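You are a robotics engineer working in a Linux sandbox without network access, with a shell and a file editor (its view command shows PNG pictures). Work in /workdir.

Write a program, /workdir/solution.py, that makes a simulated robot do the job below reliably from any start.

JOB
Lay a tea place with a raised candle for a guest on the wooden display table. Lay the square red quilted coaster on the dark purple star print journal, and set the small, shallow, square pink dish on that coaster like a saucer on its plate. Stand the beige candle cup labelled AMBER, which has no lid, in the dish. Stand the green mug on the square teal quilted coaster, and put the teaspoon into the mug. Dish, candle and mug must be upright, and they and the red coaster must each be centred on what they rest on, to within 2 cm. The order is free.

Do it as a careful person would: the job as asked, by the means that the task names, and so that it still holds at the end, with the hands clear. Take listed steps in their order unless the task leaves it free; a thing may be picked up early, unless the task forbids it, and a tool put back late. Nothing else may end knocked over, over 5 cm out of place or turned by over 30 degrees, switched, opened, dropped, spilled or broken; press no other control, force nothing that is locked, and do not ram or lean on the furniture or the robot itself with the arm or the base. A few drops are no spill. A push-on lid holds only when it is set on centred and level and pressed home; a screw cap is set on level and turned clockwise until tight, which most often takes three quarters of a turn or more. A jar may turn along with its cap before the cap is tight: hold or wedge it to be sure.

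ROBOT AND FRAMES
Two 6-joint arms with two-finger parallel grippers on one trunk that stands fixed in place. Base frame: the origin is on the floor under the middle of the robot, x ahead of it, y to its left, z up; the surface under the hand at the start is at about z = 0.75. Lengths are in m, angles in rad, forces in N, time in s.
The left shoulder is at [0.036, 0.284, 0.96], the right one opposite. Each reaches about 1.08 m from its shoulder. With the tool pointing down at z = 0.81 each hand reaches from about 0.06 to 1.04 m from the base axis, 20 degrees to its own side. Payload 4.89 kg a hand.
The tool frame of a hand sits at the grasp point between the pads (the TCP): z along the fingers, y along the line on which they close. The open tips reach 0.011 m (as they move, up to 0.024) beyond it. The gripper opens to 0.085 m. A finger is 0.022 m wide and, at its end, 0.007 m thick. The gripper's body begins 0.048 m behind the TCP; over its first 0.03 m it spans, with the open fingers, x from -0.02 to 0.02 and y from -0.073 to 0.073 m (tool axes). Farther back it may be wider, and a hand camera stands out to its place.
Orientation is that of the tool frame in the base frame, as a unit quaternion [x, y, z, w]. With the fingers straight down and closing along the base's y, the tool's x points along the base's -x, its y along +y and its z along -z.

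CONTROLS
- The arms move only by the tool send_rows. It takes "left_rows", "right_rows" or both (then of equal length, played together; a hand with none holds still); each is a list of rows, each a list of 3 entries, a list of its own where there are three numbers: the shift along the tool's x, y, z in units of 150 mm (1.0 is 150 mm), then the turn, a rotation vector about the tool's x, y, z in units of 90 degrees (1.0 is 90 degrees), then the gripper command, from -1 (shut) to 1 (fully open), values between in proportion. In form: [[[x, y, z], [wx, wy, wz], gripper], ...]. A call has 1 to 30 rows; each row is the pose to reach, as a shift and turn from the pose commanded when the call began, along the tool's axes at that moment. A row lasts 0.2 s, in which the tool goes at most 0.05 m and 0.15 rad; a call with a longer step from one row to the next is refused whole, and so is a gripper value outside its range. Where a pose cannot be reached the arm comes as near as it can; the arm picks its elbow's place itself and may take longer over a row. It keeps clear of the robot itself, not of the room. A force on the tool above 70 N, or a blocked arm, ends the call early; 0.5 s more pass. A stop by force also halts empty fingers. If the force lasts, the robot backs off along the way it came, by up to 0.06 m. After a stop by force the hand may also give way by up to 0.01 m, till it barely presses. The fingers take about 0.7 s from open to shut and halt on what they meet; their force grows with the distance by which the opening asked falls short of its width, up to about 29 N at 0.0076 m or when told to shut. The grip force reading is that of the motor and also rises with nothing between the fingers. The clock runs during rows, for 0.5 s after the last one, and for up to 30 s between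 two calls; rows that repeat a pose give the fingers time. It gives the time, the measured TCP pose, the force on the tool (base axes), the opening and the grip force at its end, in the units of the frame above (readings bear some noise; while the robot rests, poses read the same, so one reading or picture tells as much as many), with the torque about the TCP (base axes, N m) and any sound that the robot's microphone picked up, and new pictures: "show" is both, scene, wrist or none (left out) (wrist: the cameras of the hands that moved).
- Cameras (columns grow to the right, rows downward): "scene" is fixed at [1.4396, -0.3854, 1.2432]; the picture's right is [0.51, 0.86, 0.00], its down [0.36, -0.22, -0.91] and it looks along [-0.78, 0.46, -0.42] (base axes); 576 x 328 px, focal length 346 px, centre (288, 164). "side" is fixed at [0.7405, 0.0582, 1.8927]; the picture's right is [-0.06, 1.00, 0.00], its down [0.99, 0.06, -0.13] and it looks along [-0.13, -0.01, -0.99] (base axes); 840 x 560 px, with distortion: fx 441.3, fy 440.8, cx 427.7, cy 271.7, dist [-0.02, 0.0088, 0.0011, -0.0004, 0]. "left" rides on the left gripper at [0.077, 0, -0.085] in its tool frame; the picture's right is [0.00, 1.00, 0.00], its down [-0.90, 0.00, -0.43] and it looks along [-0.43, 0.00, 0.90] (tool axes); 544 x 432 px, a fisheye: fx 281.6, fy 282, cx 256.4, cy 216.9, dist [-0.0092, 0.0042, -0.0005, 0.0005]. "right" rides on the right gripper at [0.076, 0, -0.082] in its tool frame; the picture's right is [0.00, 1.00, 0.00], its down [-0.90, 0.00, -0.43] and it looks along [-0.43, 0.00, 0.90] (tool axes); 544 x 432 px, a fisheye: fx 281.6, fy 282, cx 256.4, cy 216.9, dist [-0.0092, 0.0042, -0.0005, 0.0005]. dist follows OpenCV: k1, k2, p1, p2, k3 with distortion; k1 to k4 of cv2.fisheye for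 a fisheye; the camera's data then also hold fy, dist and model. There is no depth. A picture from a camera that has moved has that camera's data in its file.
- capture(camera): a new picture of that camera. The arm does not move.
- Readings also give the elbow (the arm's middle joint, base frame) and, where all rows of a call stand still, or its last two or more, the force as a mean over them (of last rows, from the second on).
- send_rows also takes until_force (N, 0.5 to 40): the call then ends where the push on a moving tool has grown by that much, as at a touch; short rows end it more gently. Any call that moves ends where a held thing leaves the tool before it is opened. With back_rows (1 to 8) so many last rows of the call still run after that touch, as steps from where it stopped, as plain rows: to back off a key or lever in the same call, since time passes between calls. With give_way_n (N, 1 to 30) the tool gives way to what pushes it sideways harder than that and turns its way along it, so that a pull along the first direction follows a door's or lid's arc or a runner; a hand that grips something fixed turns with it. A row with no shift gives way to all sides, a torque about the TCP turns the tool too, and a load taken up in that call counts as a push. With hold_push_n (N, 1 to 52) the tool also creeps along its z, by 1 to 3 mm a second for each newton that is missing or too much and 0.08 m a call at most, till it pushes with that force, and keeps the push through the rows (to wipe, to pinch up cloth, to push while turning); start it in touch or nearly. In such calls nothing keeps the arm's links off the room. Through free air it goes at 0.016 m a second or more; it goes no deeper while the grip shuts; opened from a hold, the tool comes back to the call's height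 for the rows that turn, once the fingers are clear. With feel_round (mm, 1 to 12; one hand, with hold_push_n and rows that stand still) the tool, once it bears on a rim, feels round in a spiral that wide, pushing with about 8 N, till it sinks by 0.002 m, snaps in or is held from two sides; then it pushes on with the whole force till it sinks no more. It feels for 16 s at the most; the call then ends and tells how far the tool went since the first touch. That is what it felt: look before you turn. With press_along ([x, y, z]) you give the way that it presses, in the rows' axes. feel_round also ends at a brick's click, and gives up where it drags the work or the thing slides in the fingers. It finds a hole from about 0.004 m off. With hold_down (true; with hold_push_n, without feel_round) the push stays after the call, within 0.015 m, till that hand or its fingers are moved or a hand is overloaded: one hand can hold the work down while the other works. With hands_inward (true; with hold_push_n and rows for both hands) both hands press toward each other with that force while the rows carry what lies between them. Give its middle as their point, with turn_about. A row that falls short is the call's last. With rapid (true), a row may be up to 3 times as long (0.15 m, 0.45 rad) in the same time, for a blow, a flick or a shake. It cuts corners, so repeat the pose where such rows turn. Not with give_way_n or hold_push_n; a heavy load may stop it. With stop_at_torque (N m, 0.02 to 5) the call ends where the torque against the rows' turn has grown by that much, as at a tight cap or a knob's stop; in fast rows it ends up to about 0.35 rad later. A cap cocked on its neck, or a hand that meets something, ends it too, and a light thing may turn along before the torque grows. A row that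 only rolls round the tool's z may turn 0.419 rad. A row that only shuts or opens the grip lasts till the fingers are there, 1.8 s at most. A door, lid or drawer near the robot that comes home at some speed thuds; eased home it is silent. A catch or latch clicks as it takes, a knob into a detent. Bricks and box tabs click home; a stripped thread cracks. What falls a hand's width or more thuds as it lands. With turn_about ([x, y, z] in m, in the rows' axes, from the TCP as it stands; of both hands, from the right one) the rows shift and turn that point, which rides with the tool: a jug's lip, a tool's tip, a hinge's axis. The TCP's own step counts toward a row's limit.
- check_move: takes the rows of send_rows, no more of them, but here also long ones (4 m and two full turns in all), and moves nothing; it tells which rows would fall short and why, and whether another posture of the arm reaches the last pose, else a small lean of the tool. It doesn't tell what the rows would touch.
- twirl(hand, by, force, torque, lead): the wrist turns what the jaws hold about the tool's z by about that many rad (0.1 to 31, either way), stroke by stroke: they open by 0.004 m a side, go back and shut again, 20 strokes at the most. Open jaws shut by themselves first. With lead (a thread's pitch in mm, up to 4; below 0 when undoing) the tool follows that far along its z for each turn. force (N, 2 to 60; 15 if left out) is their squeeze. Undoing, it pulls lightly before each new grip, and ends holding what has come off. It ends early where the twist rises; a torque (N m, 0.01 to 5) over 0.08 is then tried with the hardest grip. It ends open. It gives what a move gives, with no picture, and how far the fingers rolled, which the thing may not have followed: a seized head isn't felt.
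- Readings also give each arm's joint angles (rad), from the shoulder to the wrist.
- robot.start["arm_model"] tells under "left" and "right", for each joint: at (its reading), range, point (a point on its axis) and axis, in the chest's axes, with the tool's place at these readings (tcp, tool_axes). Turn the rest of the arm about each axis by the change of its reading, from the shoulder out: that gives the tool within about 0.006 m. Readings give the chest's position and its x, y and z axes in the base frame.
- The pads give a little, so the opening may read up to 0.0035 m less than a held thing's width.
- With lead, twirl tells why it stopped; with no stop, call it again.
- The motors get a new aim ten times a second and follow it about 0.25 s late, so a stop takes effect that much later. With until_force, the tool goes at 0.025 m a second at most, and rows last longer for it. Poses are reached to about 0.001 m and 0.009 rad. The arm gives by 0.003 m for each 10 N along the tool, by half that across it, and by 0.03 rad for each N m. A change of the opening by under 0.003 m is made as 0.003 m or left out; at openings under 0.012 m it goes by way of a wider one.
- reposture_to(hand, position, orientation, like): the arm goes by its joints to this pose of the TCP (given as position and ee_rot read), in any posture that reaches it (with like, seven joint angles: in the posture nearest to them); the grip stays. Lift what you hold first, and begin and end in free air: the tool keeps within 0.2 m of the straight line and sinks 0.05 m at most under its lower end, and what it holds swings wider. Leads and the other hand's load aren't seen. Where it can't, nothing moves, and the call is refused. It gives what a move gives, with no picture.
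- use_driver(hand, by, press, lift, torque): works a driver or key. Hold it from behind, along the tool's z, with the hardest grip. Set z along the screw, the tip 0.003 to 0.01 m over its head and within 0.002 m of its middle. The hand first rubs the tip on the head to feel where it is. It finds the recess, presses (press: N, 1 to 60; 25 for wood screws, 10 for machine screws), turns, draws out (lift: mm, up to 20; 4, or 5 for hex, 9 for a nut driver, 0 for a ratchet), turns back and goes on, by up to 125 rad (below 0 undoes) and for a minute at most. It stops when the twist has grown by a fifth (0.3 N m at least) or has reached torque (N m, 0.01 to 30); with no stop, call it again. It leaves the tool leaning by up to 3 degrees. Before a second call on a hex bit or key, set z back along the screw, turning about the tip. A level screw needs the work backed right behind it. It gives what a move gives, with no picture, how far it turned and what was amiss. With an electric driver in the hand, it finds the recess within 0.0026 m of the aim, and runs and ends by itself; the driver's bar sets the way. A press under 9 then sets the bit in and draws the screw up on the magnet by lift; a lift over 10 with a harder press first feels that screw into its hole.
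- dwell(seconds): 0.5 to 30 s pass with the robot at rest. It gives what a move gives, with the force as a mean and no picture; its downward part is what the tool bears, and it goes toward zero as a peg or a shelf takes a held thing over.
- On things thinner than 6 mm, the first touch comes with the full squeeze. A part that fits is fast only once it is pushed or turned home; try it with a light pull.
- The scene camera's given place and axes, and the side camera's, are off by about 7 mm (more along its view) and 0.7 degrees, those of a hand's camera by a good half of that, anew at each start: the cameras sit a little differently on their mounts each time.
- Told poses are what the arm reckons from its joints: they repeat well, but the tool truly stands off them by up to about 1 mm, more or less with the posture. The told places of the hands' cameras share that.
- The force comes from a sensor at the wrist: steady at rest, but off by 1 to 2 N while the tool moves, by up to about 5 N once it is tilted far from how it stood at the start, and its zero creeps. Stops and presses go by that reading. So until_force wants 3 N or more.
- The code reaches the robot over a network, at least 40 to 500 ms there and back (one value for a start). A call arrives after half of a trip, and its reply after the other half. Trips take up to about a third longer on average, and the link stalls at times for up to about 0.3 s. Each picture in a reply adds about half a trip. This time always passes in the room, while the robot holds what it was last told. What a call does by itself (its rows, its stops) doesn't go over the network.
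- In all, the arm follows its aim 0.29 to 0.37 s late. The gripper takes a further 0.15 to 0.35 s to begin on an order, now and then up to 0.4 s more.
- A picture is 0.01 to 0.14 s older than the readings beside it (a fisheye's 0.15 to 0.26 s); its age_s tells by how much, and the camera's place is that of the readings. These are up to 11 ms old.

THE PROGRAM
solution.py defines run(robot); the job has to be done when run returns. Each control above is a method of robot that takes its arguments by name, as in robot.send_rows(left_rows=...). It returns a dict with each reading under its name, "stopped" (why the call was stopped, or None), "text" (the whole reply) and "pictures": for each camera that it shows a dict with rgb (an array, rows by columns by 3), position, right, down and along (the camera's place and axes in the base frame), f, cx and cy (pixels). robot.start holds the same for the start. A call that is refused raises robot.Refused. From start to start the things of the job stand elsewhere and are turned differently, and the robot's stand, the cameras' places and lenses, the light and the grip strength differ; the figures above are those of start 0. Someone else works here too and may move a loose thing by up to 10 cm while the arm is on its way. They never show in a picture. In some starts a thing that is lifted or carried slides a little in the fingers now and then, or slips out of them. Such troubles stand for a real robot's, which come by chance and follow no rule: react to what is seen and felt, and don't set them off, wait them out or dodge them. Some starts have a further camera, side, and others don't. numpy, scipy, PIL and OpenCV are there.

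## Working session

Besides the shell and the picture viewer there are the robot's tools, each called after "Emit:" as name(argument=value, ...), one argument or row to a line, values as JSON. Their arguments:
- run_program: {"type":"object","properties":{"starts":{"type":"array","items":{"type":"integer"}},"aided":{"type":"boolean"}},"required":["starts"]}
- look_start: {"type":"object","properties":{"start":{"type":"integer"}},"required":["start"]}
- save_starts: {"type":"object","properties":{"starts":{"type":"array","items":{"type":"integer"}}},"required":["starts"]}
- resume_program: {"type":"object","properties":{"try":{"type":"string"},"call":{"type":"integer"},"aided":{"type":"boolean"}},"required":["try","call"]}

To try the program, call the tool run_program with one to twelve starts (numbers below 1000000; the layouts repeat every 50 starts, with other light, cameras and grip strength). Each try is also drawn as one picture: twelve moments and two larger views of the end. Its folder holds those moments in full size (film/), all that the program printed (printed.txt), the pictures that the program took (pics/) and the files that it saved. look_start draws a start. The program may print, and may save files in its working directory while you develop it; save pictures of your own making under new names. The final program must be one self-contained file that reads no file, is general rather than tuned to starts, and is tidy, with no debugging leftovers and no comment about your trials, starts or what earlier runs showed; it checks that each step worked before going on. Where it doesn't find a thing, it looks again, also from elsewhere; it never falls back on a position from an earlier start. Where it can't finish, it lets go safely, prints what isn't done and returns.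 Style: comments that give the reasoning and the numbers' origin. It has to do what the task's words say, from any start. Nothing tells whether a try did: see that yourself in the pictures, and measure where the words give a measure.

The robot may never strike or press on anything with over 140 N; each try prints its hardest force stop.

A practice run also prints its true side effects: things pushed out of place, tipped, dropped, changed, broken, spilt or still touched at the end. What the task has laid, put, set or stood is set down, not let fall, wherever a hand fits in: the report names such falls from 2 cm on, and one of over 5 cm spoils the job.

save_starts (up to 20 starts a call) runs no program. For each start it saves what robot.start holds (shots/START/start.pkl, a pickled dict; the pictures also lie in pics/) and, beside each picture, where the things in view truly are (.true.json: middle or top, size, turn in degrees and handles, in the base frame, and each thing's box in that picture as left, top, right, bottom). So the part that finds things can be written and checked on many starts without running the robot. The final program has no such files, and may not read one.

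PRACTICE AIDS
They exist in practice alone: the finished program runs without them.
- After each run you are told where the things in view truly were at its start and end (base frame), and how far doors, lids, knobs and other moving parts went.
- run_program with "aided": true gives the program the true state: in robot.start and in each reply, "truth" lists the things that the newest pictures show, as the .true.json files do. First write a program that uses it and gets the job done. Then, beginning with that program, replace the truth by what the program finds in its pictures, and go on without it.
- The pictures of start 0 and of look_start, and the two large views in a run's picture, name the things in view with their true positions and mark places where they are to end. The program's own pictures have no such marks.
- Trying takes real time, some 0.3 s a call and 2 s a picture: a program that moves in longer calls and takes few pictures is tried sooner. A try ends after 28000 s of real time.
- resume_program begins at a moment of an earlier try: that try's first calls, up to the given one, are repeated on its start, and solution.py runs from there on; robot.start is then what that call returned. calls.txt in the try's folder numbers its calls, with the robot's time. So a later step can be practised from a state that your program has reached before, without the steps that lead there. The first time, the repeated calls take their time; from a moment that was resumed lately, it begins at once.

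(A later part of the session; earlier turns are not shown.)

```bash
cd /workdir; sed -n 1,290p src/g_job.py
```

```text
# ---------------------------------------------------------------- keeping track of the things

class Watcher(Rig):
    """The robot with its eyes open: it finds the things and notices when one has been moved."""

    # Where the survey looks from near by, as (hand, x, y, toward which side in degrees): the middle
    # of the table from four sides, which pins down the cameras' mounts, its sides and its far half.
    STATIONS = (("left", 0.53, 0.08, -90), ("left", 0.52, 0.3, 90), ("left", 0.5, 0.12, 130), ("left", 0.86, 0.04, -25),
                ("right", 0.53, 0.02, 100), ("right", 0.52, -0.28, -90), ("right", 0.5, 0.0, -60), ("right", 0.9, 0.06, 20))
    ASIDE = pose((0, -STEREO_STEP / 2, 0))

    def __init__(self, robot):
        super().__init__(robot)
        self.things = self.world.things
        self.unsure = {}  # for each thing that wants a closer look, the frames in which it may be instead

    def note(self, name, frame, views):
        self.things[name] = facing_handle(frame, views) if name == "mug" else frame

    def stereo(self, hands):
        """For each hand a pair of views, from where it is and from a step beside that."""
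        first = [self.view(hand) for hand in hands]
        self.move({hand: self.tool(hand) @ pose((0, STEREO_STEP, 0)) for hand in hands}, settle=3)
        return [(view, self.view(view.hand)) for view in first]

    def face(self, hand, target, azimuth, distance=0.3):
        """Bring a hand to where it sees the target from about that side. Returns whether it got there."""
        tool = self.viewpoint(hand, target, math.radians(azimuth), distance)
        if tool is not None:
            with suppress(Trouble):
                self.move({hand: self.route(hand, tool @ self.ASIDE)}, settle=3)
                return True
        return False

    def survey(self):
        """Calibrate the cameras, find the things and map what else stands on the table."""
        pairs = []
        # Nothing may be known of the table yet, so the first looks are from the height at which
        # the hands start: one straight down and one ahead, at what is tall.
        for place, azimuth, tilt in (((0.45, 0.28, 1.1), 0, 0), ((0.5, 0.3, 1.19), -10, 55)):
            self.move({hand: pose(np.multiply(place, (1, side, 1)), tool_axes(*np.radians([side * azimuth, tilt]))) @ self.ASIDE
                       for hand, side in zip(HANDS, (1, -1))}, settle=3)
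            pairs += self.stereo(HANDS)
        self.world.map_clutter(clutter_points(pairs))
        self.move(PARK)
        for hand, x, y, azimuth in self.STATIONS:
            self.park([OTHER[hand]])
            # A survey that is repeated looks from somewhat elsewhere.
            stray = self.random.uniform(-1, 1, 3) * (0.05, 0.05, 30) * bool(self.things)
            if self.face(hand, np.array([x + stray[0], y + stray[1], TABLE_Z]), azimuth + stray[2], 0.34):
                pairs += self.stereo([hand])
        views = [view for pair in pairs for view in pair]
        calibrate(views, self.mounts)
        for name in ("mug", "candle", "dish", "journal", "teal", "red", "spoon"):  # tall ones hide low ones
            self.locate(name, views[::2])
        self.world.map_clutter(clutter_points(pairs))

    def locate(self, name, views):
        """Look for a thing all over the table."""
        fits = search(name, views, self.things)
        if name in self.things:
            fits.append(refind(name, self.things[name], views, self.things))
        fits = sorted((found for found in fits if found.match > 0.25), key=lambda found: -found.match)
        if fits and fits[0].match > SURE_MATCH and fits[0].blur < 0.001:
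            self.note(name, fits[0].frame, views)
        else:
            self.unsure[name] = [found.frame for found in fits[:3]]

    def inspect(self, name):
        """Look for a thing from near by and from several sides, wherever it may be."""
        places = ([self.things[name]] if name in self.things else []) + self.unsure.pop(name)
        if name == "spoon" and "mug" in self.things:  # it may be in the mug, or have fallen beside it
            places += [spoon_in(self.things["mug"], 0.0, 62), levelled(self.things["mug"], TABLE_Z)]
        best, best_views = Fit(None, 0.0, 0.0, 0.0), None
        for frame in places:
            near, far = HANDS if frame[1, 3] > 0 else HANDS[::-1]
            inward, views = -1 if near == "left" else 1, []
            for hand, azimuth in ((near, 60), (near, -40), (far, -60), (near, 150)):
                if best.match > SURE_MATCH:
                    break
                self.park([OTHER[hand]])
                if self.face(hand, frame[:3, 3] + SHAPES[name].height / 2 * UP, inward * azimuth):
                    views.append(self.view(hand))
                    if len(views) < 2:  # one picture leaves the distance open
                        continue
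                    found = refind(name, frame, views, self.things)
                    # Much of a thing may be covered by now, so a weak match confirms its known place.
                    known = name in SEAT and name in self.things and apart(found.frame, self.things[name]) < 0.005
                    if found.match > max(best.match, 0.3 if known else FAIR_MATCH) and found.blur < 0.003:
                        best, best_views = found, list(views)
        if best_views:
            self.note(name, best.frame, best_views)
            self.watch(best_views, name)
            self.world.map_clutter(self.world.cloud)
        else:
            self.things.pop(name, None)

    def watch(self, views, skip=None):
        """Check the things against new pictures. Returns their fits, and the names of those that moved."""
        fits, moved = {}, []
        for name in [name for name in SHAPES if name in self.things and name != skip]:
            found = fits[name] = refind(name, self.things[name], views, self.things)
            sharp = found.blur < 0.001
            if name == "spoon" and not sharp and "mug" not in moved:
                continue  # from afar, any bright streak passes for it
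            if found.match > SURE_MATCH and moved_by(name, found.frame, self.things[name]) > 0.005 + 3 * found.blur:
                self.unsure[name] = [self.things[name]]
                self.note(name, found.frame, views)
                moved.append(name)
            elif found.match < 0.2 and sharp:  # its place is in plain view, and bare
                self.unsure.setdefault(name, [])
        return fits, moved

    def follow(self, name, hands):
        """Look at a thing with these hands. Returns whether it, and all else, is where it was taken to be."""
        fits, moved = self.watch([self.view(hand) for hand in hands])
        if name and name not in moved and fits[name].blur < 0.004:
            if fits[name].match < FAIR_MATCH:
                self.unsure[name] = []
                return False
            self.things[name] = fits[name].frame
        return not moved


# ---------------------------------------------------------------- handling them

# The clamp's force is far above the 2 N by which the readings waver, and the coaster is stiff.
CLAMP = dict(hold_push_n=16, hands_inward=True)


class Handler(Watcher):
    """The steps of moving a thing. Each one acts, checks, and raises Trouble if the check fails."""

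    def rise(self, hands, by, speed):
        self.move({hand: shifted(self.tool(hand), by * UP) for hand in hands}, speed=speed)

    def lower(self, tools, beyond=0.0, speed=0.01):
        """Go down gently to these poses, or beyond. Returns how far above them a touch came, or None."""
        touched = self.play({hand: shifted(tool, -beyond * UP) for hand, tool in tools.items()}, speed=speed, until_force=4)
        return np.mean([self.tool(hand)[2, 3] - tool[2, 3] for hand, tool in tools.items()]) if touched else None

    def approach(self, plan):
        """Bring the hands over the thing, and see that all still stands as it did in the plan."""
        self.park()
        self.grip({hand: plan.opening for hand in plan.holds})
        for hand, tool in plan.tools(self.things[plan.name], HOVER).items():
            path = self.route(hand, tool)
            # Before the fingers come down to the height of the mug, they look what is below.
            high = max(np.flatnonzero(path[:, 2, 3] > TABLE_Z + 0.135), default=0) + 1
            self.move({hand: path[:high]})
            if high < len(path):
                if not self.follow(None, [hand]):
                    raise Trouble("something has been moved")
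                self.move({hand: path[high:]})
        if not self.follow(plan.name, plan.holds):
            raise Trouble("something has been moved")

    def pick(self, plan):
        """Take a thing with one hand."""
        frame, (hand,) = self.things[plan.name], plan.holds
        tool = plan.tools(frame)[hand]
        tips = tool[2, 3] - finger_drop(plan.opening, math.acos(min(1.0, -tool[2, 2])))
        above = frame[2, 3] + SHAPES[plan.name].height + 0.008 - tips
        self.move({hand: withdrawn(tool, above)}, speed=0.1)
        # The spoon's handle is so low that the table is felt first.
        touch = self.lower({hand: tool}, beyond=0.005 if plan.name == "spoon" else 0.0)
        if touch is not None:
            if touch > 0.003:
                raise Trouble("a finger met something on its way down")
            self.rise([hand], 0.0015, 0.02)
        self.grip({hand: 0.0})
        self.check_width(plan)
        plan.holds[hand] = inverse(frame) @ self.tool(hand)

    def clamp(self, plan):
        """Take the red coaster between both hands."""
        frame = self.things["red"]

        def spread(by, lift):
            return {hand: tool @ pose((by, 0, 0)) for hand, tool in plan.tools(frame, lift).items()}

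        play = float(np.clip(plan.gap / 2, 0.004, 0.007))
        self.move(spread(play, 0.024), speed=0.1)
        touch = self.lower(spread(play, -0.001), beyond=0.006)
        if touch is None and frame[2, 3] > TABLE_Z + 0.01:
            touch = 0.0  # it overhangs the journal, and the fingers are in the air
        if touch is None or touch > 0.003:
            raise Trouble("the fingers did not come down beside it")
        self.move(spread(play, touch), speed=0.02, settle=1)
        self.move(spread(0.0005, touch), speed=0.02)
        self.play({hand: self.tool(hand) for hand in HANDS}, settle=10, **CLAMP)
        self.check_width(plan)
        plan.holds = {hand: shifted(hold, touch * UP) for hand, hold in plan.holds.items()}
        self.things["red"] = self.held_frame(plan)

    def width(self, plan):
        if len(plan.holds) == 2:
            return apart(self.tool("left"), self.tool("right"))
        return self.opening(*plan.holds)

    def check_width(self, plan):
        if not -min(0.005, 0.7 * plan.width) < self.width(plan) - plan.width < 0.005:
            raise Trouble("it is not in the fingers")

    def held_frame(self, plan):
        frames = [self.tool(hand) @ inverse(hold) for hand, hold in plan.holds.items()]
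        if len(frames) == 1:
            return frames[0]
        middle = (self.tool("left") + self.tool("right"))[:3, 3] / 2
        height = middle[2] - plan.holds["left"][2, 3]
        return pose((*middle[:2], height), yaw_turn(yaw_of(frames[0] + frames[1])))

    def check_seat(self, plan, view):
        """See whether a vessel has slid in the fingers, and if so take note of how it sits now."""
        slide = slid_by(plan.name, self.held_frame(plan), view)
        if slide < 0.003:
            return False
        self.things[plan.name] = shifted(self.held_frame(plan), -slide * UP)
        hold = plan.holds[view.hand] = inverse(self.things[plan.name]) @ view.tool
        bite = SHAPES[plan.name].height - hold[2, 3] + finger_drop(plan.width, math.acos(min(1.0, -hold[2, 2])))
        if bite < 0.009:  # one more such slide and it would be out
            raise Trouble("it has slid too far in the fingers")
        return True

    def shift(self, plan, frames, speed):
        """Move the held thing through these frames."""
        try:
            if len(plan.holds) == 2:
                self.bear(plan, frames)
            else:
                self.move(plan.tools(frames), speed=speed)
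        finally:
            self.things[plan.name] = self.held_frame(plan)
        self.check_width(plan)

    def bear(self, plan, frames):
        """Move the clamped coaster, slowly, since the pressing hands follow it only so fast.

        The rows are counted along level axes at the coaster's middle, not along the hands' own,
        which yield to the clamp; and they take out most of any difference in the hands' heights.
        """
        now = self.held_frame(plan)
        frames = np.concatenate([now[None], np.reshape(frames, (-1, 4, 4))])
        paths = {}
        for hand, hold in plan.holds.items():
            sag = now[2, 3] + hold[2, 3] - self.tool(hand)[2, 3]
            paths[hand] = shifted(frames @ pose(axes=hold[:3, :3]), np.linspace(0, 0.7 * sag, len(frames))[:, None] * UP)
        origins = {hand: path[0] for hand, path in paths.items()}
        middle = (now[:3, 3] - self.tool("right")[:3, 3]) @ origins["right"][:3, :3]
        stopped = self.send(rows_along(paths, 0.025, 1), origins, turn_about=middle.tolist(), **CLAMP)
        if stopped:
            raise Trouble(stopped.split(";")[0])

    def check_support(self, plan, views):
        """Make sure of what the load is to rest on. Returns the names of the things that have moved.

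        The load hides much of it, so an idle hand looks too: from afar, and in doubt from near by.
        """
        support, idle = plan.support, [hand for hand in HANDS if hand not in plan.holds]
        fits, moved = self.watch(views + [self.view(hand) for hand in idle], plan.name)
        for hand in idle:
            if support not in moved and (fits[support].match < FAIR_MATCH or fits[support].blur > 0.003):
                if self.face(hand, self.things[support][:3, 3], -60 if hand == "left" else 60, 0.36):
                    fits, more = self.watch(views + [self.view(hand)], plan.name)
                    moved += more
                self.park([hand])
        found = fits[support]
        if found.match < 0.3 and found.blur < 0.004:
            self.unsure[support] = []
            raise Trouble(f"the {SHAPES[support].label} is not where it was")
        if found.match > SURE_MATCH and found.blur < 0.002 and support not in moved:
            plan.goal = found.frame @ inverse(self.things[support]) @ plan.goal
            self.things[support] = found.frame
        return moved

    def review(self, plan, arrived):
        """Look at the load and at what is around it. Returns whether its way must be planned anew."""
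        views = [self.view(hand) for hand in plan.holds]
        slid = SHAPES[plan.name].vessel and self.check_seat(plan, views[0])
        moved = self.check_support(plan, views) if arrived and plan.support else self.watch(views, plan.name)[1]
        if moved and plan.support:
            redirect(self.world, plan, goals_for(plan.name, self.things))
        return slid or bool(moved)

    def carry(self, plan, watchful=True):
        """Carry the held thing to just above its goal, stage by stage."""
        for _ in range(8):
            frames, count = carry_route(self.world, plan, 3 * TOO_TIGHT), 1  # the grip is never quite as planned
```

```bash
cd /workdir; sed -n 290,545p src/g_job.py
```

```text
            frames, count = carry_route(self.world, plan, 3 * TOO_TIGHT), 1  # the grip is never quite as planned
            if frames is None:
                raise Trouble("there is no clear way for it")
            while True:
                self.shift(plan, frames[:count], 0.04 if count == 1 else 0.1)
                frames = frames[count:]
                if watchful and self.review(plan, not len(frames)):
                    break
                if not len(frames):
                    return
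                count = next_stage(self.world, plan.name, frames)
        raise Trouble("its way kept changing")

    def set_down(self, plan):
        """Lower the held thing until it rests on its goal."""
        if len(plan.holds) == 2:  # the clamp cannot stop at a touch, but it has felt the table's height
            self.shift(plan, levelled(plan.goal, self.held_frame(plan)[2, 3]), 0.025)
            self.shift(plan, shifted(plan.goal, 0.001 * UP), 0.025)
            return
        # The candle has 2 mm of play in the dish; if it lands on the rim, it tries toward each corner.
        corners = 0.0026 * heading(yaw_of(self.things["dish"]) + np.pi / 4 + np.pi / 2 * np.array([0, 2, 1, 3])) \
            if plan.support == "dish" else ()
        for offset in (np.zeros(3), *corners):
            goal = shifted(plan.goal, offset)
            self.shift(plan, shifted(goal, (self.held_frame(plan)[2, 3] - goal[2, 3]) * UP), 0.05)
            if plan.name == "spoon":  # it turns in the fingers before its touch is felt, so it goes by height
                touch = self.lower(plan.tools(goal), speed=0.025)
            else:
                touch = self.lower(plan.tools(goal), beyond=0.008)
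            self.things[plan.name] = self.held_frame(plan)
            self.check_width(plan)
            if plan.name == "spoon" and (touch is None or touch < 0.025):
                return
            if touch is not None and touch > 0.005 and plan.name != "spoon":
                self.check_seat(plan, self.view(*plan.holds))
            if touch is not None and self.things[plan.name][2, 3] - goal[2, 3] < 0.009:
                return
            self.rise(plan.holds, 0.008, 0.03)
        raise Trouble("it did not come to rest where it should")

    def put_aside(self, plan):
        """Get rid of the load safely: on the nearest bare spot, or else right where it is."""
        with suppress(Trouble):
            self.check_width(plan)
            self.things[plan.name] = self.held_frame(plan)
            plan.goal = settled(plan.name, self.things[plan.name], self.things)
            with suppress(Trouble):
                redirect(self.world, plan, free_places(self.world, plan.name))
                self.carry(plan, watchful=False)
            self.check_width(plan)
            here = self.held_frame(plan)
            ground = settled(plan.name, here, self.things)[2, 3]
            down = shifted(here, (ground - apply(here, SHAPES[plan.name].skin())[:, 2].min()) * UP)
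            if len(plan.holds) == 2:
                self.shift(plan, down, 0.025)
            else:
                self.lower(plan.tools(down), beyond=0.004)
                self.things[plan.name] = self.held_frame(plan)

    def let_go(self, plan):
        if len(plan.holds) == 2:  # the arms are bent by the clamp, so it takes a few steps to undo
            for _ in range(4):
                self.play({hand: self.tool(hand) @ pose((0.004, 0, 0)) for hand in HANDS}, speed=0.02)
                if abs(self.width(plan) - plan.width) > 0.008:
                    break
        else:
            self.grip({hand: plan.opening for hand in plan.holds})
        self.move({hand: withdrawn(self.tool(hand), HOVER) for hand in plan.holds}, speed=0.08)
        self.follow(plan.name, plan.holds)

    def transfer(self, plan):
        """Move a thing as planned. Whatever happens, the hands end empty and above it."""
        self.approach(plan)
        try:
            if plan.name == "red":
                self.clamp(plan)
            else:
                self.pick(plan)
            try:
                self.carry(plan)
                self.set_down(plan)
            except Exception:
                self.put_aside(plan)
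                raise
        except Exception:
            self.things[plan.name] = settled(plan.name, self.things[plan.name], self.things)
            self.unsure[plan.name] = []
            raise
        finally:
            self.let_go(plan)

    def slide(self, plan):
        """Draw the red coaster along the table under two fingertips."""
        self.approach(plan)
        start = self.things["red"]
        try:
            self.move(plan.tools(start, 0.024), speed=0.1)
            touch = self.lower(plan.tools(start), beyond=0.004)
            if touch is None or touch > SHAPES["journal"].height:  # it may lie askew on the journal
                raise Trouble("the fingers did not come down on it")
            self.play({hand: self.tool(hand) for hand in plan.holds}, settle=4, hold_push_n=5)
            self.play(plan.tools(between(start, plan.goal, np.linspace(0.25, 1, 4)), touch), speed=0.025, hold_push_n=5)
            self.things["red"] = plan.goal
        finally:
            self.let_go(plan)


# ---------------------------------------------------------------- the job

class Job(Handler):
    """Does whatever the latest pictures show to be left, until nothing is or nothing helps."""

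    TRIES, SURVEYS = 12, 5  # for each thing, and in all

    def __init__(self, robot):
        super().__init__(robot)
        self.failures, self.surveys = dict.fromkeys(SUPPORT, 0), 0

    def placed(self, name):
        """Whether a thing is where the job wants it; the job's 2 cm are cut for errors of sight."""
        support = SUPPORT[name]
        if name not in self.things or support not in self.things or (support in SUPPORT and not self.placed(support)):
            return False
        frame, under = self.things[name], self.things[support]
        if name == "spoon":
            return leans(frame) and apart(frame, under) < SHAPES["mug"].corner
        if name == "mug":  # by its axis, and by its middle with the handle
            return max(apart(frame, under), apart(frame @ pose((0.0185, 0, 0)), under)) < 0.017
        return apart(frame, under) < (0.006 if name == "candle" else 0.012)

    def left(self):
        return [name for name in SUPPORT if not self.placed(name)]

    def doubt(self, name):
        """By how much the model of the room and the arms is mistrusted after failures with a thing."""
        return 0.002 * min(self.failures[name], 4)

    def plan(self, name, goals, by_tips=False):
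        return plan_move(self.world, name, goals, self.random, self.doubt(name), by_tips)

    def put_away(self, name, shun):
        """Move a thing to a bare spot away from the things named in shun. Returns whether it could."""
        plan = self.plan(name, free_places(self.world, name, [other for other in shun if other in self.things]))
        if plan is None or apart(plan.goal, self.things[name]) < 0.03:
            return False
        self.transfer(plan)
        return True

    def make_room(self, name):
        """Move aside a thing that is not yet placed and stands close to this one or to its goal."""
        ends = (name, SUPPORT[name])
        # A spoon that has dropped beside the mug is only reached once the mug is gone.
        if name == "spoon" and apart(self.things["spoon"], self.things["mug"]) < 0.13 and self.put_away("mug", ("spoon", "teal")):
            return
        for other in ("spoon", "candle", "mug", "dish"):
            if other in self.things and other not in ends and not self.placed(other) \
                    and min(apart(self.things[other], self.things[end]) for end in ends) < 0.19 and self.put_away(other, ends):
                return

    def draw_out(self, name):
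        """Bring a thing out into the open if the arms have no 10 mm to spare there. Returns whether it did."""
        room = max(room_to_take(self.world, name, grips).max() for grips in grips_for(name))
        if room < 0.01 + self.doubt(name) and name == "red":
            plan = plan_slide(self.world)
            if plan:
                self.slide(plan)
                return True
        elif room < 0.01 and SHAPES[name].round:
            plan = self.plan(name, free_places(self.world, name, toward=(-0.08, -0.02)), by_tips=True)
            if plan and plan.gap > room + 0.003 and apart(plan.goal, self.things[name]) > 0.02:
                self.transfer(plan)
                return True
        return False

    def put(self, name):
        """Move one thing to where it belongs."""
        if name == "mug" and "spoon" in self.things and not leans(self.things["spoon"]) \
                and SHAPES["spoon"].distance(self.things["spoon"], self.things["teal"][:3, 3]) < 0.085:
            self.put_away("spoon", ("teal", "mug"))  # else the mug would stand on it or over it
        for _ in range(3):
            if not self.draw_out(name):
                break
        plan = self.plan(name, goals_for(name, self.things))
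        if plan is None:
            if self.failures[name]:
                self.make_room(name)
            raise Trouble("there is no room to handle it")
        self.transfer(plan)
        if name in ("candle", "spoon"):  # these finish a stack, which is then looked at from all round
            self.unsure[name] = []

    def look_around(self):
        """Survey the table; after the first time the hands may be anywhere, so they are parked first."""
        if self.surveys:
            self.park()
        self.surveys += 1
        self.survey()

    def look_closer(self, name):
        """Inspect a thing. A dropped spoon that is not found most likely stands against the mug."""
        dropped = name == "spoon" and name in self.things and not leans(self.things[name])
        self.inspect(name)
        if dropped and name not in self.things and self.placed("mug") and self.put_away("mug", ("teal",)):
            self.unsure[name] = [self.things["teal"]]

    def step(self):
        """Do the next thing that there is to do. Returns whether to go on."""
        if self.unsure:
            self.look_closer(min(self.unsure, key=list(SHAPES).index))
            return True
        if self.world.top is None and len(self.things) > 3:
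            self.world.top = Delaunay([frame[:2, 3] for frame in self.things.values()], qhull_options="QJ")
        left = self.left()
        if not left:
            self.park()
            self.follow(None, HANDS)
            return bool(self.unsure)
        due = [name for name in left if SUPPORT[name] not in left and self.failures[name] < self.TRIES]
        ready = [name for name in due if name in self.things and SUPPORT[name] in self.things and self.world.top]
        if not ready:
            if not due or self.surveys >= self.SURVEYS:
                return False
            self.look_around()
            return True
        name = min(ready, key=self.failures.get)
        try:
            self.put(name)
        except Trouble as trouble:
            print(f"{SHAPES[name].label}: {trouble}")
        if not self.placed(name):
            self.failures[name] += 1
            if self.failures[name] % 4 == 0 and self.surveys < self.SURVEYS:
                self.look_around()  # the map of what is in the way may be out of date
        return True

    def work(self):
        for _ in range(120):
            try:
                if not self.step():
                    break
            except Exception as trouble:  # whatever went wrong, the hands are empty and can look again
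                print(trouble)
        with suppress(Trouble):
            self.park()


def run(robot):
    job = Job(robot)
    job.work()
    for name in job.left():
        print(f"Not done: the {SHAPES[name].label} is not seen in its place on the {SHAPES[SUPPORT[name]].label}.")
    if not job.left():
        print("The tea place is laid.")
```

```bash
cd /workdir; cat src/c_things.py src/d_world.py
```

```text
# ---------------------------------------------------------------- the things of the job

class Shape(namedtuple("Shape", "label half height corner top side rim", defaults=[0.0])):
    """An upright prism with rounded corners; its frame is at the middle of its foot.

    top and side are its colours, rim the breadth of a rim that is brighter than the inside.
    """

    @property
    def round(self):
        return self.corner == self.half[0]

    @property
    def vessel(self):
        return self.height > 0.02

    @property
    def period(self):
        """The least turn after which its outline is the same."""
        return 1e-6 if self.round else np.pi / 2 if self.half[0] == self.half[1] else np.pi

    def plan_distance(self, local):
        """How far points in its frame lie outside its outline, seen from above."""
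        flat = np.abs(local[..., :2]) - (np.array(self.half) - self.corner)
        return np.linalg.norm(np.maximum(flat, 0), axis=-1) + np.minimum(flat.max(-1), 0) - self.corner

    def distance(self, frame, points):
        local = (points - frame[:3, 3]) @ frame[:3, :3]
        flat, high = self.plan_distance(local), np.abs(local[..., 2] - self.height / 2) - self.height / 2
        return np.hypot(np.maximum(flat, 0), np.maximum(high, 0)) + np.minimum(np.maximum(flat, high), 0)

    def outline(self, count, height=0.0):
        """Points spread round the outline at this height, and the outward directions there."""
        if self.round:
            normals = heading(np.arange(count) * 2 * np.pi / count)
            return normals * self.corner + height * UP, normals
        side, share = grid(range(4), np.linspace(-1, 1, count // 4))
        normals = np.round(heading(side * np.pi / 2))
        half = np.array([*self.half, 0.0])
        points = normals * half + np.cross(UP, normals) * (half - self.corner) * share[:, None]
        return points + height * UP, normals

    def skin(self):
        """Points that stand for the thing when it is carried: its two outlines and its foot."""
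        foot = self.outline(24)[0]
        return np.concatenate([foot, foot[::3] / 2, foot[::2] + self.height * UP])

    def edges(self, eye):
        """Its edges as seen from an eye in its frame: (kind, points, ways along them, ways out)."""
        top, out = self.outline(64, self.height)
        along = np.cross(UP, out)
        wall = self.height * (unit(eye - top) * out).sum(-1)  # how broad the wall under each point appears
        # Cloth edges and the feet of vessels are rounded, and show 1 to 2 mm inside the outline.
        foot = top - self.height * UP - (0.001 + 0.014 * self.height) * out
        top = top - (0.0 if self.vessel else 0.0012) * out
        kinds = [("top", top, wall <= 0), ("side", foot, wall > 0)]
        if self.vessel:  # where rim and foot appear close together, only the rim is looked for
            kinds = [("top", top, wall <= 0.002), ("rim", top, wall > 0.002), ("side", foot, wall > 0.007)]
        found = [(kind, points[some], along[some], out[some]) for kind, points, some in kinds]
        if self.rim:
            found.append(("rim", top - self.rim * out, along, -out))
        if self.round and np.hypot(*eye[:2]) > 1.1 * self.corner:
            side, share = grid((-1, 1), np.linspace(0.1, 0.9, 10))
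            out = heading(math.atan2(eye[1], eye[0]) + side * math.acos(self.corner / np.hypot(*eye[:2])))
            found.append(("side", out * (self.corner - 0.0005) + share[:, None] * self.height * UP, 0 * out + UP, out))
        return found


class Spoon(Shape):
    """Its x runs along a handle that narrows from 9 to 5 mm, and over an oval bowl."""

    period = 2 * np.pi

    def half_width(self, x):
        bowl = 0.0145 * np.sqrt(np.maximum(1 - ((x - 0.047) / 0.023) ** 2, 0))
        return np.maximum(bowl, np.interp(x, (-0.07, 0.025, 0.05), (0.0047, 0.0025, 0.0)))

    def plan_distance(self, local):
        return np.maximum(np.abs(local[..., 1]) - self.half_width(local[..., 0]), np.abs(local[..., 0]) - self.half[0])

    def edges(self, eye):
        side, x = grid((-1, 1), np.concatenate([np.linspace(-0.064, 0.018, 16), np.linspace(0.028, 0.068, 10)]))
        slope = (self.half_width(x + 0.001) - self.half_width(x - 0.001)) / 0.002
        points = np.append(np.stack([x, side * self.half_width(x), 0 * x], -1), [(-0.07, y, 0) for y in (-0.002, 0, 0.002)], 0)
        normals = np.append(unit(np.stack([-slope, side, 0 * x], -1)), [(-1, 0, 0)] * 3, 0)
        return [("top", points + 0.007 * UP, np.cross(UP, normals), normals)]


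# Sizes in m, measured on the things themselves.
SHAPES = {
    "journal": Shape("journal", (0.065, 0.09), 0.016, 0.004, "purple", "book"),
    "teal": Shape("teal coaster", (0.07, 0.07), 0.005, 0.008, "teal", "teal"),
    "red": Shape("red coaster", (0.07, 0.07), 0.005, 0.008, "red", "red"),
    "dish": Shape("pink dish", (0.04, 0.04), 0.022, 0.005, "pink", "pink", 0.003),
    "mug": Shape("mug", (0.039, 0.039), 0.095, 0.039, "glaze", "green"),
    "candle": Shape("candle", (0.034, 0.034), 0.088, 0.034, "candle", "beige", 0.003),
    "spoon": Spoon("teaspoon", (0.07, 0.012), 0.012, 0.006, "steel", "steel"),
}
HANDLE = Shape("mug's handle", (0.02, 0.007), 0.088, 0.004, "green", "green")
HANDLE_AT = pose((0.057, 0, 0))  # the handle in the mug's frame
SUPPORT = {"red": "journal", "mug": "teal", "dish": "red", "candle": "dish", "spoon": "mug"}
# How high over a support's foot a thing rests: the dish and the mug are hollow.
SEAT = {"journal": 0.016, "teal": 0.005, "red": 0.005, "dish": 0.004, "mug": 0.005}


def solids(things, skip=()):
    """The shapes and frames of these things; the mug's handle goes where the mug goes."""
    found = [(SHAPES[name], frame) for name, frame in things.items() if name not in skip]
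    if "mug" in things and "handle" not in skip:
        found.append((HANDLE, things["mug"] @ HANDLE_AT))
    return found


def apart(a, b):
    return np.linalg.norm(a[..., :2, 3] - b[..., :2, 3], axis=-1)


def moved_by(name, a, b):
    return np.linalg.norm(apply(a - b, SHAPES[name].skin()), axis=-1).max()


def leans(frame):
    return abs(frame[2, 0]) > 0.5


def spoon_in(mug, yaw, pitch):
    """The spoon's frames with its bowl on one side of the mug's floor, sloping by pitch degrees."""
    tip = mug @ pose(axes=yaw_turn(yaw)) @ pose((0.014, 0, SEAT["mug"]), turn((0, math.radians(pitch), 0)))
    return tip @ pose((-0.07, 0, -0.006))


def settled(name, frame, things):
    """The frame in which a thing at this place rests on the table and on what lies under it."""
    shape = SHAPES[name]
    frame = levelled(frame, TABLE_Z)
    x, y = grid(*[np.linspace(-half, half, 21) for half in shape.half])
    foot = np.stack([x, y, 0 * x], -1)
    foot = apply(frame, foot[shape.plan_distance(foot) < 0.001])
    ground = np.zeros(len(foot))
    for other in itertools.takewhile(lambda other: other not in (name, "mug"), SHAPES):  # the low things
        if other in things:
            local = apply(inverse(things[other]), foot)
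            inside = other == "dish" and apart(frame, things[other]) < 0.006
            level = (SEAT[other] if inside else SHAPES[other].height) - local[:, 2]
            # A few mm of overlap are taken for an error of sight.
            ground = np.maximum(ground, level * (SHAPES[other].plan_distance(local) < -0.004))
    if ground.any():  # the plane over that ground that is lowest under the thing's middle
        terms = np.column_stack([foot[:, :2] - frame[:2, 3], np.ones(len(foot))])
        slope_x, slope_y, height = optimize.linprog((0, 0, 1), -terms, -ground, bounds=[(-0.5, 0.5)] * 3).x
        frame = pose(frame[:3, 3] + height * UP, turn((slope_y, -slope_x, 0)) @ frame[:3, :3])
    return frame


# ---------------------------------------------------------------- what is in the way

def clutter_points(pairs):
    """Surface points above the table (x, y, z, area seen), without those that other views refute."""
    clouds, ranges = [], []
    for a, b in pairs:
        points = stereo_points(a, b)
        distance = np.linalg.norm(points - a.frame[:3, 3], axis=-1)
        column, row = np.clip(np.round(a.project(points)), 0, np.array(a.valid.shape[::-1]) - 1).astype(int).T
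        image = np.full(a.valid.shape, np.inf, np.float32)
        np.minimum.at(image, (row, column), distance)
        image = cv2.erode(image, np.ones((3, 3)))
        ranges.append(np.where(np.isfinite(image), image, 0).astype(np.float32))
        # Stereo's error grows with the square of the distance: about 1 cm at 0.6 m.
        keep = ((points[:, 2] > TABLE_Z + 0.008 + 0.05 * distance ** 2) & (distance < 0.8)
                & (points[:, :2] > AREA_LOW).all(-1) & (points[:, :2] < AREA_HIGH).all(-1))
        clouds.append(np.column_stack([points, 2 * (np.minimum(distance, 0.5) / a.focal[0]) ** 2])[keep][::2])
    cloud = np.concatenate(clouds)
    points, backed, refuted = cloud[:, :3], np.zeros(len(cloud)), np.zeros(len(cloud))
    for (a, b), image in zip(pairs, ranges):
        distance = np.linalg.norm(points - a.frame[:3, 3], axis=-1)
        seen, valid = a.at(points, image, cv2.INTER_NEAREST)
        slack = 0.008 + 0.07 * distance ** 2
        backed += valid & (np.abs(seen - distance) < slack)
        refuted += 0.6 * (valid & (seen > distance + 2 * slack))
        for view in (a, b):  # bare wood behind a point shows that nothing is there
            wood, valid = view.at(points, cv2.erode(view.like("wood"), np.ones((3, 3))))
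            refuted += 0.6 * (valid & (wood > 0.6))
    return cloud[backed > refuted]


def specks(mask, size):
    """Where a mask has spots of fewer cells than this, counting a seam of one cell round each."""
    spots = ndimage.label(ndimage.binary_dilation(mask))[0]
    return np.bincount(spots.ravel())[spots] < size


class World:
    """The job's things as shapes, all else as a map of distances, and the robot itself."""

    CELL, HEIGHT = 0.005, 0.42
    LEVELS = np.arange(0, HEIGHT, CELL, np.float32)

    def __init__(self, arms):
        self.arms, self.things, self.cloud, self.clutter = arms, {}, None, None
        self.top = None  # a stretch of the table top that is known to bear things
        self.patch = Patch(AREA_LOW, AREA_HIGH, self.CELL)

    def map_clutter(self, cloud):
        """Turn surface points into a map of distances. Whatever lies under a surface is solid."""
        for shape, frame in solids(self.things):
            local = apply(inverse(frame), cloud[:, :3])
            hovering = (shape.plan_distance(local) < 0.006) & (local[:, 2] < shape.height + 0.05)
            cloud = cloud[(shape.distance(frame, cloud[:, :3]) > 0.016) & ~hovering]
        self.cloud, self.clutter = cloud, None
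        heights = self.heights(cloud)[..., None]
        if heights.any():
            free = (self.LEVELS > heights) | (heights == 0)
            nearest = ndimage.distance_transform_edt(free, return_distances=False, return_indices=True)
            squares = sum(np.square(a - b, dtype=np.float32) for a, b in zip(nearest, np.indices(free.shape, np.int32, True)))
            self.clutter = self.CELL * np.sqrt(squares)

    def heights(self, cloud):
        """How high the surfaces stand over each cell of the table."""
        levels = self.LEVELS
        index = np.round((cloud[:, :3] - (*self.patch.low, TABLE_Z)) / self.CELL).astype(int)
        area = np.zeros(self.patch.shape + levels.shape, np.float32)
        np.add.at(area, tuple(np.minimum(index, np.array(area.shape) - 1).T), cloud[:, 3] / self.CELL ** 2)
        # A true surface fills its cells about once over; stray points are thin or lie beside it.
        near = ndimage.gaussian_filter(area, 0.6)
        solid = (ndimage.uniform_filter(area, 3) > 0.1) & (near > 0.4 * ndimage.maximum_filter(near, 5))
        # Small patches high in the air, with nothing to stand on within 5 cm, are false matches.
        high = levels > 0.2
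        footed = ndimage.maximum_filter(solid[..., (levels > 0.1) & ~high].any(-1), 21)
        solid &= ~(high & (specks(solid[..., high].any(-1), 60) & ~footed)[..., None])
        heights = (solid * levels).max(-1)
        heights = np.maximum(heights, ndimage.grey_closing(heights, 3))
        heights[specks(heights > 0, 24) & (heights < 0.2)] = 0  # and so are lone low ones
        heights[heights > 0.25] = self.HEIGHT  # thin handles and levers may stand on what is tall
        return heights

    def room(self, points, skip=()):
        """Each point's distance to the clutter and to the job's things, up to 0.15 m."""
        room = np.full(points.shape[:-1], 0.15)
        if self.clutter is not None:
            index = (points.reshape(-1, 3) - (*self.patch.low, TABLE_Z)).T / self.CELL
            mapped = ndimage.map_coordinates(self.clutter, index, order=1, mode="nearest").reshape(room.shape)
            room = np.minimum(room, mapped)
        for shape, frame in solids(self.things, skip):
            near = ((points - frame[:3, 3]) ** 2).sum(-1) < 0.22 ** 2
            room[near] = np.minimum(room[near], shape.distance(frame, points[near]))
        return room

    def over_top(self, frames):
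        return self.top.find_simplex(frames[..., :2, 3]) >= 0

    def robot_balls(self, hand, tools, opening):
        """The hand's and then the links' balls (..., n, 4) at these poses, and the reach to spare."""
        joints, spare = self.arms[hand].solve(tools)
        links, link_radii = self.arms[hand].link_balls(joints)
        own = hand_balls(opening)
        middles = np.concatenate([apply(tools, own[:, :3]), links], -2)
        radii = np.broadcast_to(np.concatenate([own[:, 3], link_radii]), middles.shape[:-1])
        return np.concatenate([middles, radii[..., None]], -1), spare

    def clearance(self, hand, tools, opening, other, touching=(), skip=()):
        """The least gap, in m, between an arm and anything else, for a stack of tool poses.

        other holds the other arm's balls. The fingers may come close to the table and to the
        things named in touching; things in skip are left out. A pose out of reach gives -1.
        """
        flat = tools.reshape(-1, 4, 4)
        result = np.full(len(flat), -1.0)
        reached = np.flatnonzero(self.arms[hand].solve(flat)[1] > 0)
        other = np.broadcast_to(other, tools.shape[:-2] + other.shape[-2:]).reshape((-1,) + other.shape[-2:])
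        for some in np.array_split(reached, 1 + len(reached) // 1000):
            if len(some):
                result[some] = self._gaps(hand, flat[some], opening, other[some], touching, skip)
        return result.reshape(tools.shape[:-2])

    def _gaps(self, hand, tools, opening, other, touching, skip):
        balls, spare = self.robot_balls(hand, tools, opening)
        middles, radii = balls[..., :3], balls[0, :, 3]
        finger = radii < 0.01
        room = np.minimum(self.room(middles, (*skip, *touching)), middles[..., 2] - TABLE_Z + 0.03 * finger)
        for name in touching:  # the hand is placed by this thing, so a gap to it is worth three of others
            gap = SHAPES[name].distance(self.things[name], middles[:, ~finger]) - radii[~finger]
            room[:, ~finger] = np.minimum(room[:, ~finger], radii[~finger] + 3 * gap)
        # The robot's own crossbar ends at x = 0.17 m, z = 0.81 m; its mast stands at the origin.
        room = np.minimum(room, np.maximum(middles[..., 0] - 0.17, middles[..., 2] - 0.81))
        room = np.minimum(room, np.hypot(middles[..., 0], middles[..., 1]) - 0.05)
        gaps = np.minimum((room - radii).min(-1), spare + 0.01)
        # The robot keeps about a centimetre from itself of its own accord, so that is left free.
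        # Beyond that, a hand's gap to its own arm is known well, and is also worth three of others.
        in_hand = np.arange(len(radii)) < len(hand_balls(opening))
        long_links = balls[:, ~in_hand][:, :Arm.LONG_LINK_BALLS]
        return np.minimum.reduce([gaps, ball_gap(balls[:, ~finger], other[:, other[0, :, 3] > 0.01]) - 0.01,
                                  3 * (ball_gap(balls[:, in_hand], long_links) - 0.01)])


def ball_gap(a, b):
    """The least gap between two sets of balls, for each entry of a stack."""
    square = (a[..., :3] ** 2).sum(-1)[..., None] + (b[..., :3] ** 2).sum(-1)[..., None, :] \
        - 2 * a[..., :3] @ np.swapaxes(b[..., :3], -1, -2)
    return (np.sqrt(np.maximum(square, 0)) - a[..., 3, None] - b[..., None, :, 3]).min((-1, -2))
```

```bash
cd /workdir/dev; cat brief.py aided.py recs.py offl.py; python3 brief.py 030 38 100 260
```

```text
import sys,glob,re
# brief.py RUN [start [t0 t1]]
def nums(l): return [abs(float(x)) for g in re.findall(r'\[([^\]]*)\]',l) for x in re.findall(r'-?\d+\.\d+',g)]
def m(l):
    x=re.search(r' m(\d\.\d+)',l); return float(x.group(1)) if x else 1
for d in sorted(glob.glob(f'/workdir/runs/{int(sys.argv[1]):03d}_*'),key=lambda d:int(d.split('start')[1])):
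    if len(sys.argv)>2 and d.split('start')[1] not in sys.argv[2].split(','): continue
    print('==',d.split('/')[-1]); out=[]
    for l in open(d+'/log.txt'):
        l=l.strip(); w=l.split()
        if not w or not w[0].isdigit():
            if 'Error' in l: out.append(l[:60])
            continue
        if w[1]=='EXC': continue
        if len(sys.argv)>3:
            if not float(sys.argv[3])<=float(w[0])<=float(sys.argv[4]): continue
        else:
            n=max(nums(l),default=0)
            if w[1]=='start': continue
            if w[1] in('follow','support') and n<2.6 and m(l)>0.6 and 'NOT' not in l: continue
            if w[1]=='seat' and n<2.6 and 'SLID' not in l and 'BAD' not in l: continue
            if w[1]=='held' and max(nums(l.split(' tilt')[0]))<5: continue
            if w[1]=='lower' and n<2.5 and 'None' not in l: continue
            if w[1]=='INSPECT' and 'LOST' not in l and (n<2.6 or 'spoon' in l and 'tilt6' in l) and 'views 2' in l: continue
            if w[1]=='SURVEY': l=' '.join([w[0],'SURVEY']+[x for x in re.findall(r'[a-z]+\[[^\]]*\](?: yaw-?\d+)?',l) if max(nums(x))>2.5 and not('spoon' in x and max(nums(x))>50)]+[l[l.index('unsure'):]])
        out.append(l.replace(' 0.0]',']').replace(' -0.0]',']').replace(' yaw0','').replace(' yaw-0',''))
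    print(' | '.join(out))
import sys,pickle,time,traceback,builtins
from common import true_frames,NAMES
import sol
from sol import *
CAP=1100
PER={'red':90,'teal':90,'journal':180,'dish':90,'spoon':360,'mug':360,'candle':1e-6}
def mm(v): return '['+' '.join('%.1f'%x for x in np.atleast_1d(v)*1000)+']'
class Logged(Job):
    """Logs only; the truth (if any) is never used for control."""
    def __init__(s,robot):
        super().__init__(robot); s.rec=[]; s.T={}; s.f=open('log.txt','w'); s.tag='survey'; s.fresh=set()
        s.upd(robot.start); s.log('start')
    def upd(s,r):
        s.fresh={t['name'] for t in r.get('truth',[])}
        for t in r.get('truth',[]):
            if t['name'] in NAMES.values(): s.T[t['name']]=t
    def log(s,*a): builtins.print('%.0f'%s.reading['time'],*a,file=s.f,flush=True)
    def err(s,name,frame=None):
        frame=s.things.get(name) if frame is None else frame
        if frame is None: return name+' LOST'
        if NAMES[name] not in s.T: return name+' ?'
        t=true_frames(s.T)[name]; tilt=s.T[NAMES[name]].get('tilt',0)
        return '%s%s%s%s'%(name,mm((t-frame)[:3,3]),' yaw%.0f'%np.degrees(wrap(yaw_of(t)-yaw_of(frame),np.radians(PER[name]))) if name!='candle' else '',' tilt%d'%tilt if tilt>1 else '')
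    def view(s,h):
        links=s.balls(h)[len(hand_balls(OPEN)):][:Arm.LONG_LINK_BALLS]
        r=s.robot.capture(camera=h); s.upd(r)
        a=[h,r["pictures"][h],s.tool(h),s.opening(h),np.concatenate([links,s.balls(OTHER[h])])]
        s.rec.append(dict(tag=s.tag,time=s.reading['time'],args=a,truth=dict(s.T),seen=list(s.fresh),things=dict(s.things)))
        return View(*a,s.mounts)
    def send(s,rows,*a,**k):
        st=super().send(rows,*a,**k)
        if st and 'until_force' not in k or (st and 'left the tool' in st): s.log('STOP',st[:110])
        for key in s.reading:
            if 'leant' in key: s.log('LEANT',key)
        return st
    def survey(s):
        s.tag='survey'; super().survey(); s.log('SURVEY',*[s.err(n) for n in s.things],'unsure',list(s.unsure))
    def inspect(s,name):
        s.tag='inspect '+name; n=len(s.rec); super().inspect(name); s.log('INSPECT',s.err(name),'views',len(s.rec)-n)
    def watch(s,views,skip=None):
        old=dict(s.things); fits,moved=super().watch(views,skip); s.fits=fits
        for n in moved: s.log('MOVED',n,mm((s.things[n]-old[n])[:3,3]),'m%.2f'%fits[n].match,'now',s.err(n))
        if s.T:
            T=true_frames(s.T)
            for n in s.things:
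                if n!=skip and n in T and NAMES[n] in s.fresh and apart(T[n],s.things[n])>0.008 and not leans(s.things[n]): s.log('STALE',s.err(n),'m%.2f b%.1f'%(fits[n].match,1000*fits[n].blur))
        return fits,moved
    def follow(s,name,hands):
        s.tag='look %s'%name; ok=super().follow(name,hands)
        if name: s.log('follow',s.err(name),'m%.2f b%.1f'%(s.fits[name].match,1000*s.fits[name].blur),'' if ok else 'NOT OK')
        return ok
    def approach(s,p):
        h=list(p.holds)[0]; T=s.things[p.name]@p.holds[h]
        s.log('PLAN',p.name,'on',p.support,'%s g%.0f t%.0f%s w%.0f'%('+'.join(p.holds),p.gap*1000,np.degrees(np.arccos(min(1,-T[2,2]))),'f' if T[2,0]>0.01 else '',p.width*1000))
        super().approach(p)
    def lower(s,*a,**k):
        t=super().lower(*a,**k); s.log('lower',None if t is None else mm(t)); return t
    def check_width(s,p):
        try: super().check_width(p)
        except Trouble: s.log('WIDTH',mm(s.width(p))); raise
    def check_seat(s,p,view):
        e=s.held_frame(p); head='seat %s sl%.0f'%(s.err(p.name,e),1000*slid_by(p.name,e,view))
        try: slid=super().check_seat(p,view)
        except Trouble: s.log(head,'BAD SEAT'); raise
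        s.log(head,*(('SLID now',s.err(p.name)) if slid else ())); return slid
    def route(s,hand,goal):
        try: return super().route(hand,goal)
        except Trouble:
            s.log('NOWAY',hand,'from',mm(s.tool(hand)[:3,3]),'to',mm(goal[:3,3]),'gaps',mm(s.clearance(hand,np.array([s.tool(hand),goal]))),'other',mm(s.tool(OTHER[hand])[:3,3]),'q',np.round(s.reading[hand+'_joint angles'],2).tolist())
            s.dumps=getattr(s,'dumps',0)+1
            if s.dumps<4: pickle.dump((hand,goal,{k:v for k,v in s.reading.items() if k!='pictures'},dict(s.things),np.float32(s.world.cloud)),open('noway%d.pkl'%s.dumps,'wb'))
            raise
    def step(s):
        if s.reading['time']>CAP: s.log('CAP'); return False
        try: return super().step()
        except Trouble: raise
        except Exception: s.log('EXC',traceback.format_exc()[-700:]); raise
    def put_away(s,name,shun):
        s.log('PUT AWAY',name); r=super().put_away(name,shun); s.log('put away',r); return r
    def review(s,p,arrived):
        s.tag='held '+p.name; r=super().review(p,arrived)
        if not SHAPES[p.name].vessel and NAMES[p.name] in s.T:
            t=s.T[NAMES[p.name]]; f=s.things[p.name]
            s.log('held',p.name,mm(np.array(t['centre'])-(f@[0,0,SHAPES[p.name].height/2,1])[:3]),'tilt',t.get('tilt',0),'%.0f'%np.degrees(np.arccos(min(1,f[2,2]))),'w'+mm(s.width(p)))
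        if arrived and p.support: s.log('support',s.err(p.support),'m%.2f b%.1f'%(s.fits[p.support].match,1000*s.fits[p.support].blur))
        return r
    def put_aside(s,p): s.log('ASIDE'); super().put_aside(p)
    def make_room(s,n): s.log('MAKE ROOM'); super().make_room(n)
def run(robot):
    j=Logged(robot); sol.print=lambda *a:(j.log('TROUBLE',*a),builtins.print(*a))
    try:
        j.work(); j.log('END left',j.left(),'failures',j.failures); print('left',j.left(),'t',round(j.reading['time']))
    except Exception: traceback.print_exc(); j.log('CRASH',traceback.format_exc())
    finally:
        for r in j.rec:
            p=r['args'][1]=dict(r['args'][1]); p['rgb']=cv2.imencode('.png',np.asarray(p['rgb']))[1]
        pickle.dump(dict(start={k:v for k,v in robot.start.items() if k!='pictures'},mounts=j.mounts),open('rec.pkl','wb'))
        for k in range(0,len(j.rec),60): pickle.dump(j.rec[k:k+60],open('rec_%03d.pkl'%k,'wb'))
import pickle,glob,os,sys
from common import *
import sol
from sol import *
def runs(pat='01[0-9]_*'):
    return sorted(os.path.dirname(f).split('/')[-1] for p in pat.split() for f in glob.glob(f'/workdir/runs/{p}/rec.pkl'))
def load_rec(run):
    R=pickle.load(open(f'/workdir/runs/{run}/rec.pkl','rb'))
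    if 'rec' not in R:
        R['rec']=[r for f in sorted(glob.glob(f'/workdir/runs/{run}/rec_*.pkl')) for r in pickle.load(open(f,'rb'))]
        for r in R['rec']: r['args'][1]['rgb']=cv2.imdecode(r['args'][1]['rgb'],1)
    for r in R['rec']:
        r['view']=View(*r['args'],R['mounts']); r['true']=true_frames(r['truth'])
    return R
def survey_pairs(V):
    """pairs of a survey's views, in the order they were taken"""
    out=[]; last={}
    for v in V:
        if v.hand in last: out.append((last.pop(v.hand),v))
        else: last[v.hand]=v
    return out
from recs import *
import time
class Fake:
    class Refused(Exception): pass
    def __init__(s,start): s.start=start
def rig_of(run):
    cache=f'/workdir/dev/cache_{run}.pkl'
    if not os.path.exists(cache):
        R=load_rec(run); S=[r for r in R['rec'] if r['tag']=='survey']; V=[r['view'] for r in S]
        st={k:v for k,v in R['start'].items() if k!='pictures'}
        pickle.dump((st,clutter_points(survey_pairs(V)),S[-1]['true']),open(cache,'wb'))
    st,cloud,T=pickle.load(open(cache,'rb'))
    r=Rig(Fake(st)); r.reading=dict(st); r.world.things.update(T); r.world.map_clutter(cloud)
    for h in HANDS: place(r,h,PARK[h])
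    return r
def place(r,h,T): r.reading[h+'_position']=T[:3,3].copy(); r.reading[h+'_ee_rot']=Rotation.from_matrix(T[:3,:3]).as_quat()
def desc(w,p):
    if p is None: return 'NONE'
    h=list(p.holds)[0]; T=w.things[p.name]@p.holds[h]
    return '%s g%2.0f t%2.0f%s az%d w%2.0f'%(h[0] if len(p.holds)==1 else 'b',p.gap*1000,np.degrees(np.arccos(min(1,-T[2,2]))),'f' if T[2,0]>0.01 else ' ',np.degrees(np.arctan2(T[1,2],T[0,2])),(p.width or p.opening)*1000)
== 030_start38
125 INSPECT spoon[-2.8 0.9] yaw-1 views 2 | 125 PLAN red on None left g11 t0 w70 | 138 follow red[-0.6 0.6] m0.88 b0.3 | 144 lower [-0.7] | 153 STOP stopped in row 3 (left hand): the held thing left the tool; the commanded pose is now the measured one | 153 TROUBLE red coaster: stopped in row 3 (left hand): the held thing left the tool | 153 PLAN mug on teal right g29 t0 w78 | 166 MOVED teal [3.1 -10.5] m0.82 now teal[-0.7 -0.2] | 166 STALE journal[43.7 2.9] yaw8 m0.00 b11.9 | 166 STALE red[57.8 -28.0] yaw5 m0.00 binf | 166 follow mug[0.7 0.1] m0.71 b0.2 NOT OK | 166 TROUBLE mug: something has been moved | 175 MOVED journal [43.7 2.1] m0.72 now journal[0.0 0.7] | 175 MOVED red [57.9 -27.6] m0.89 now red[-0.1 -0.4] | 175 INSPECT teal[0.0 -0.7] views 2 | 192 INSPECT journal[0.4 -0.1] views 2 | 204 INSPECT red[-0.3 -0.2] views 2 | 204 PLAN red on journal left+right g15 t0 w162 | 226 follow red[-0.0 -0.3] yaw1 m0.88 b0.4 | 233 lower [0.0] | 242 held red [-0.4 0.3 -0.1] tilt 0 0 w[160.8] | 246 held red [-0.2 -0.2] tilt 0 0 w[160.9] | 250 held red [-0.2 0.1 0.5] tilt 0 0 w[160.9] | 255 held red [-0.8 -0.5 -0.1] tilt 0 0 w[160.6] | 255 support journal[-0.3 0.3] m0.72 b0.4
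```

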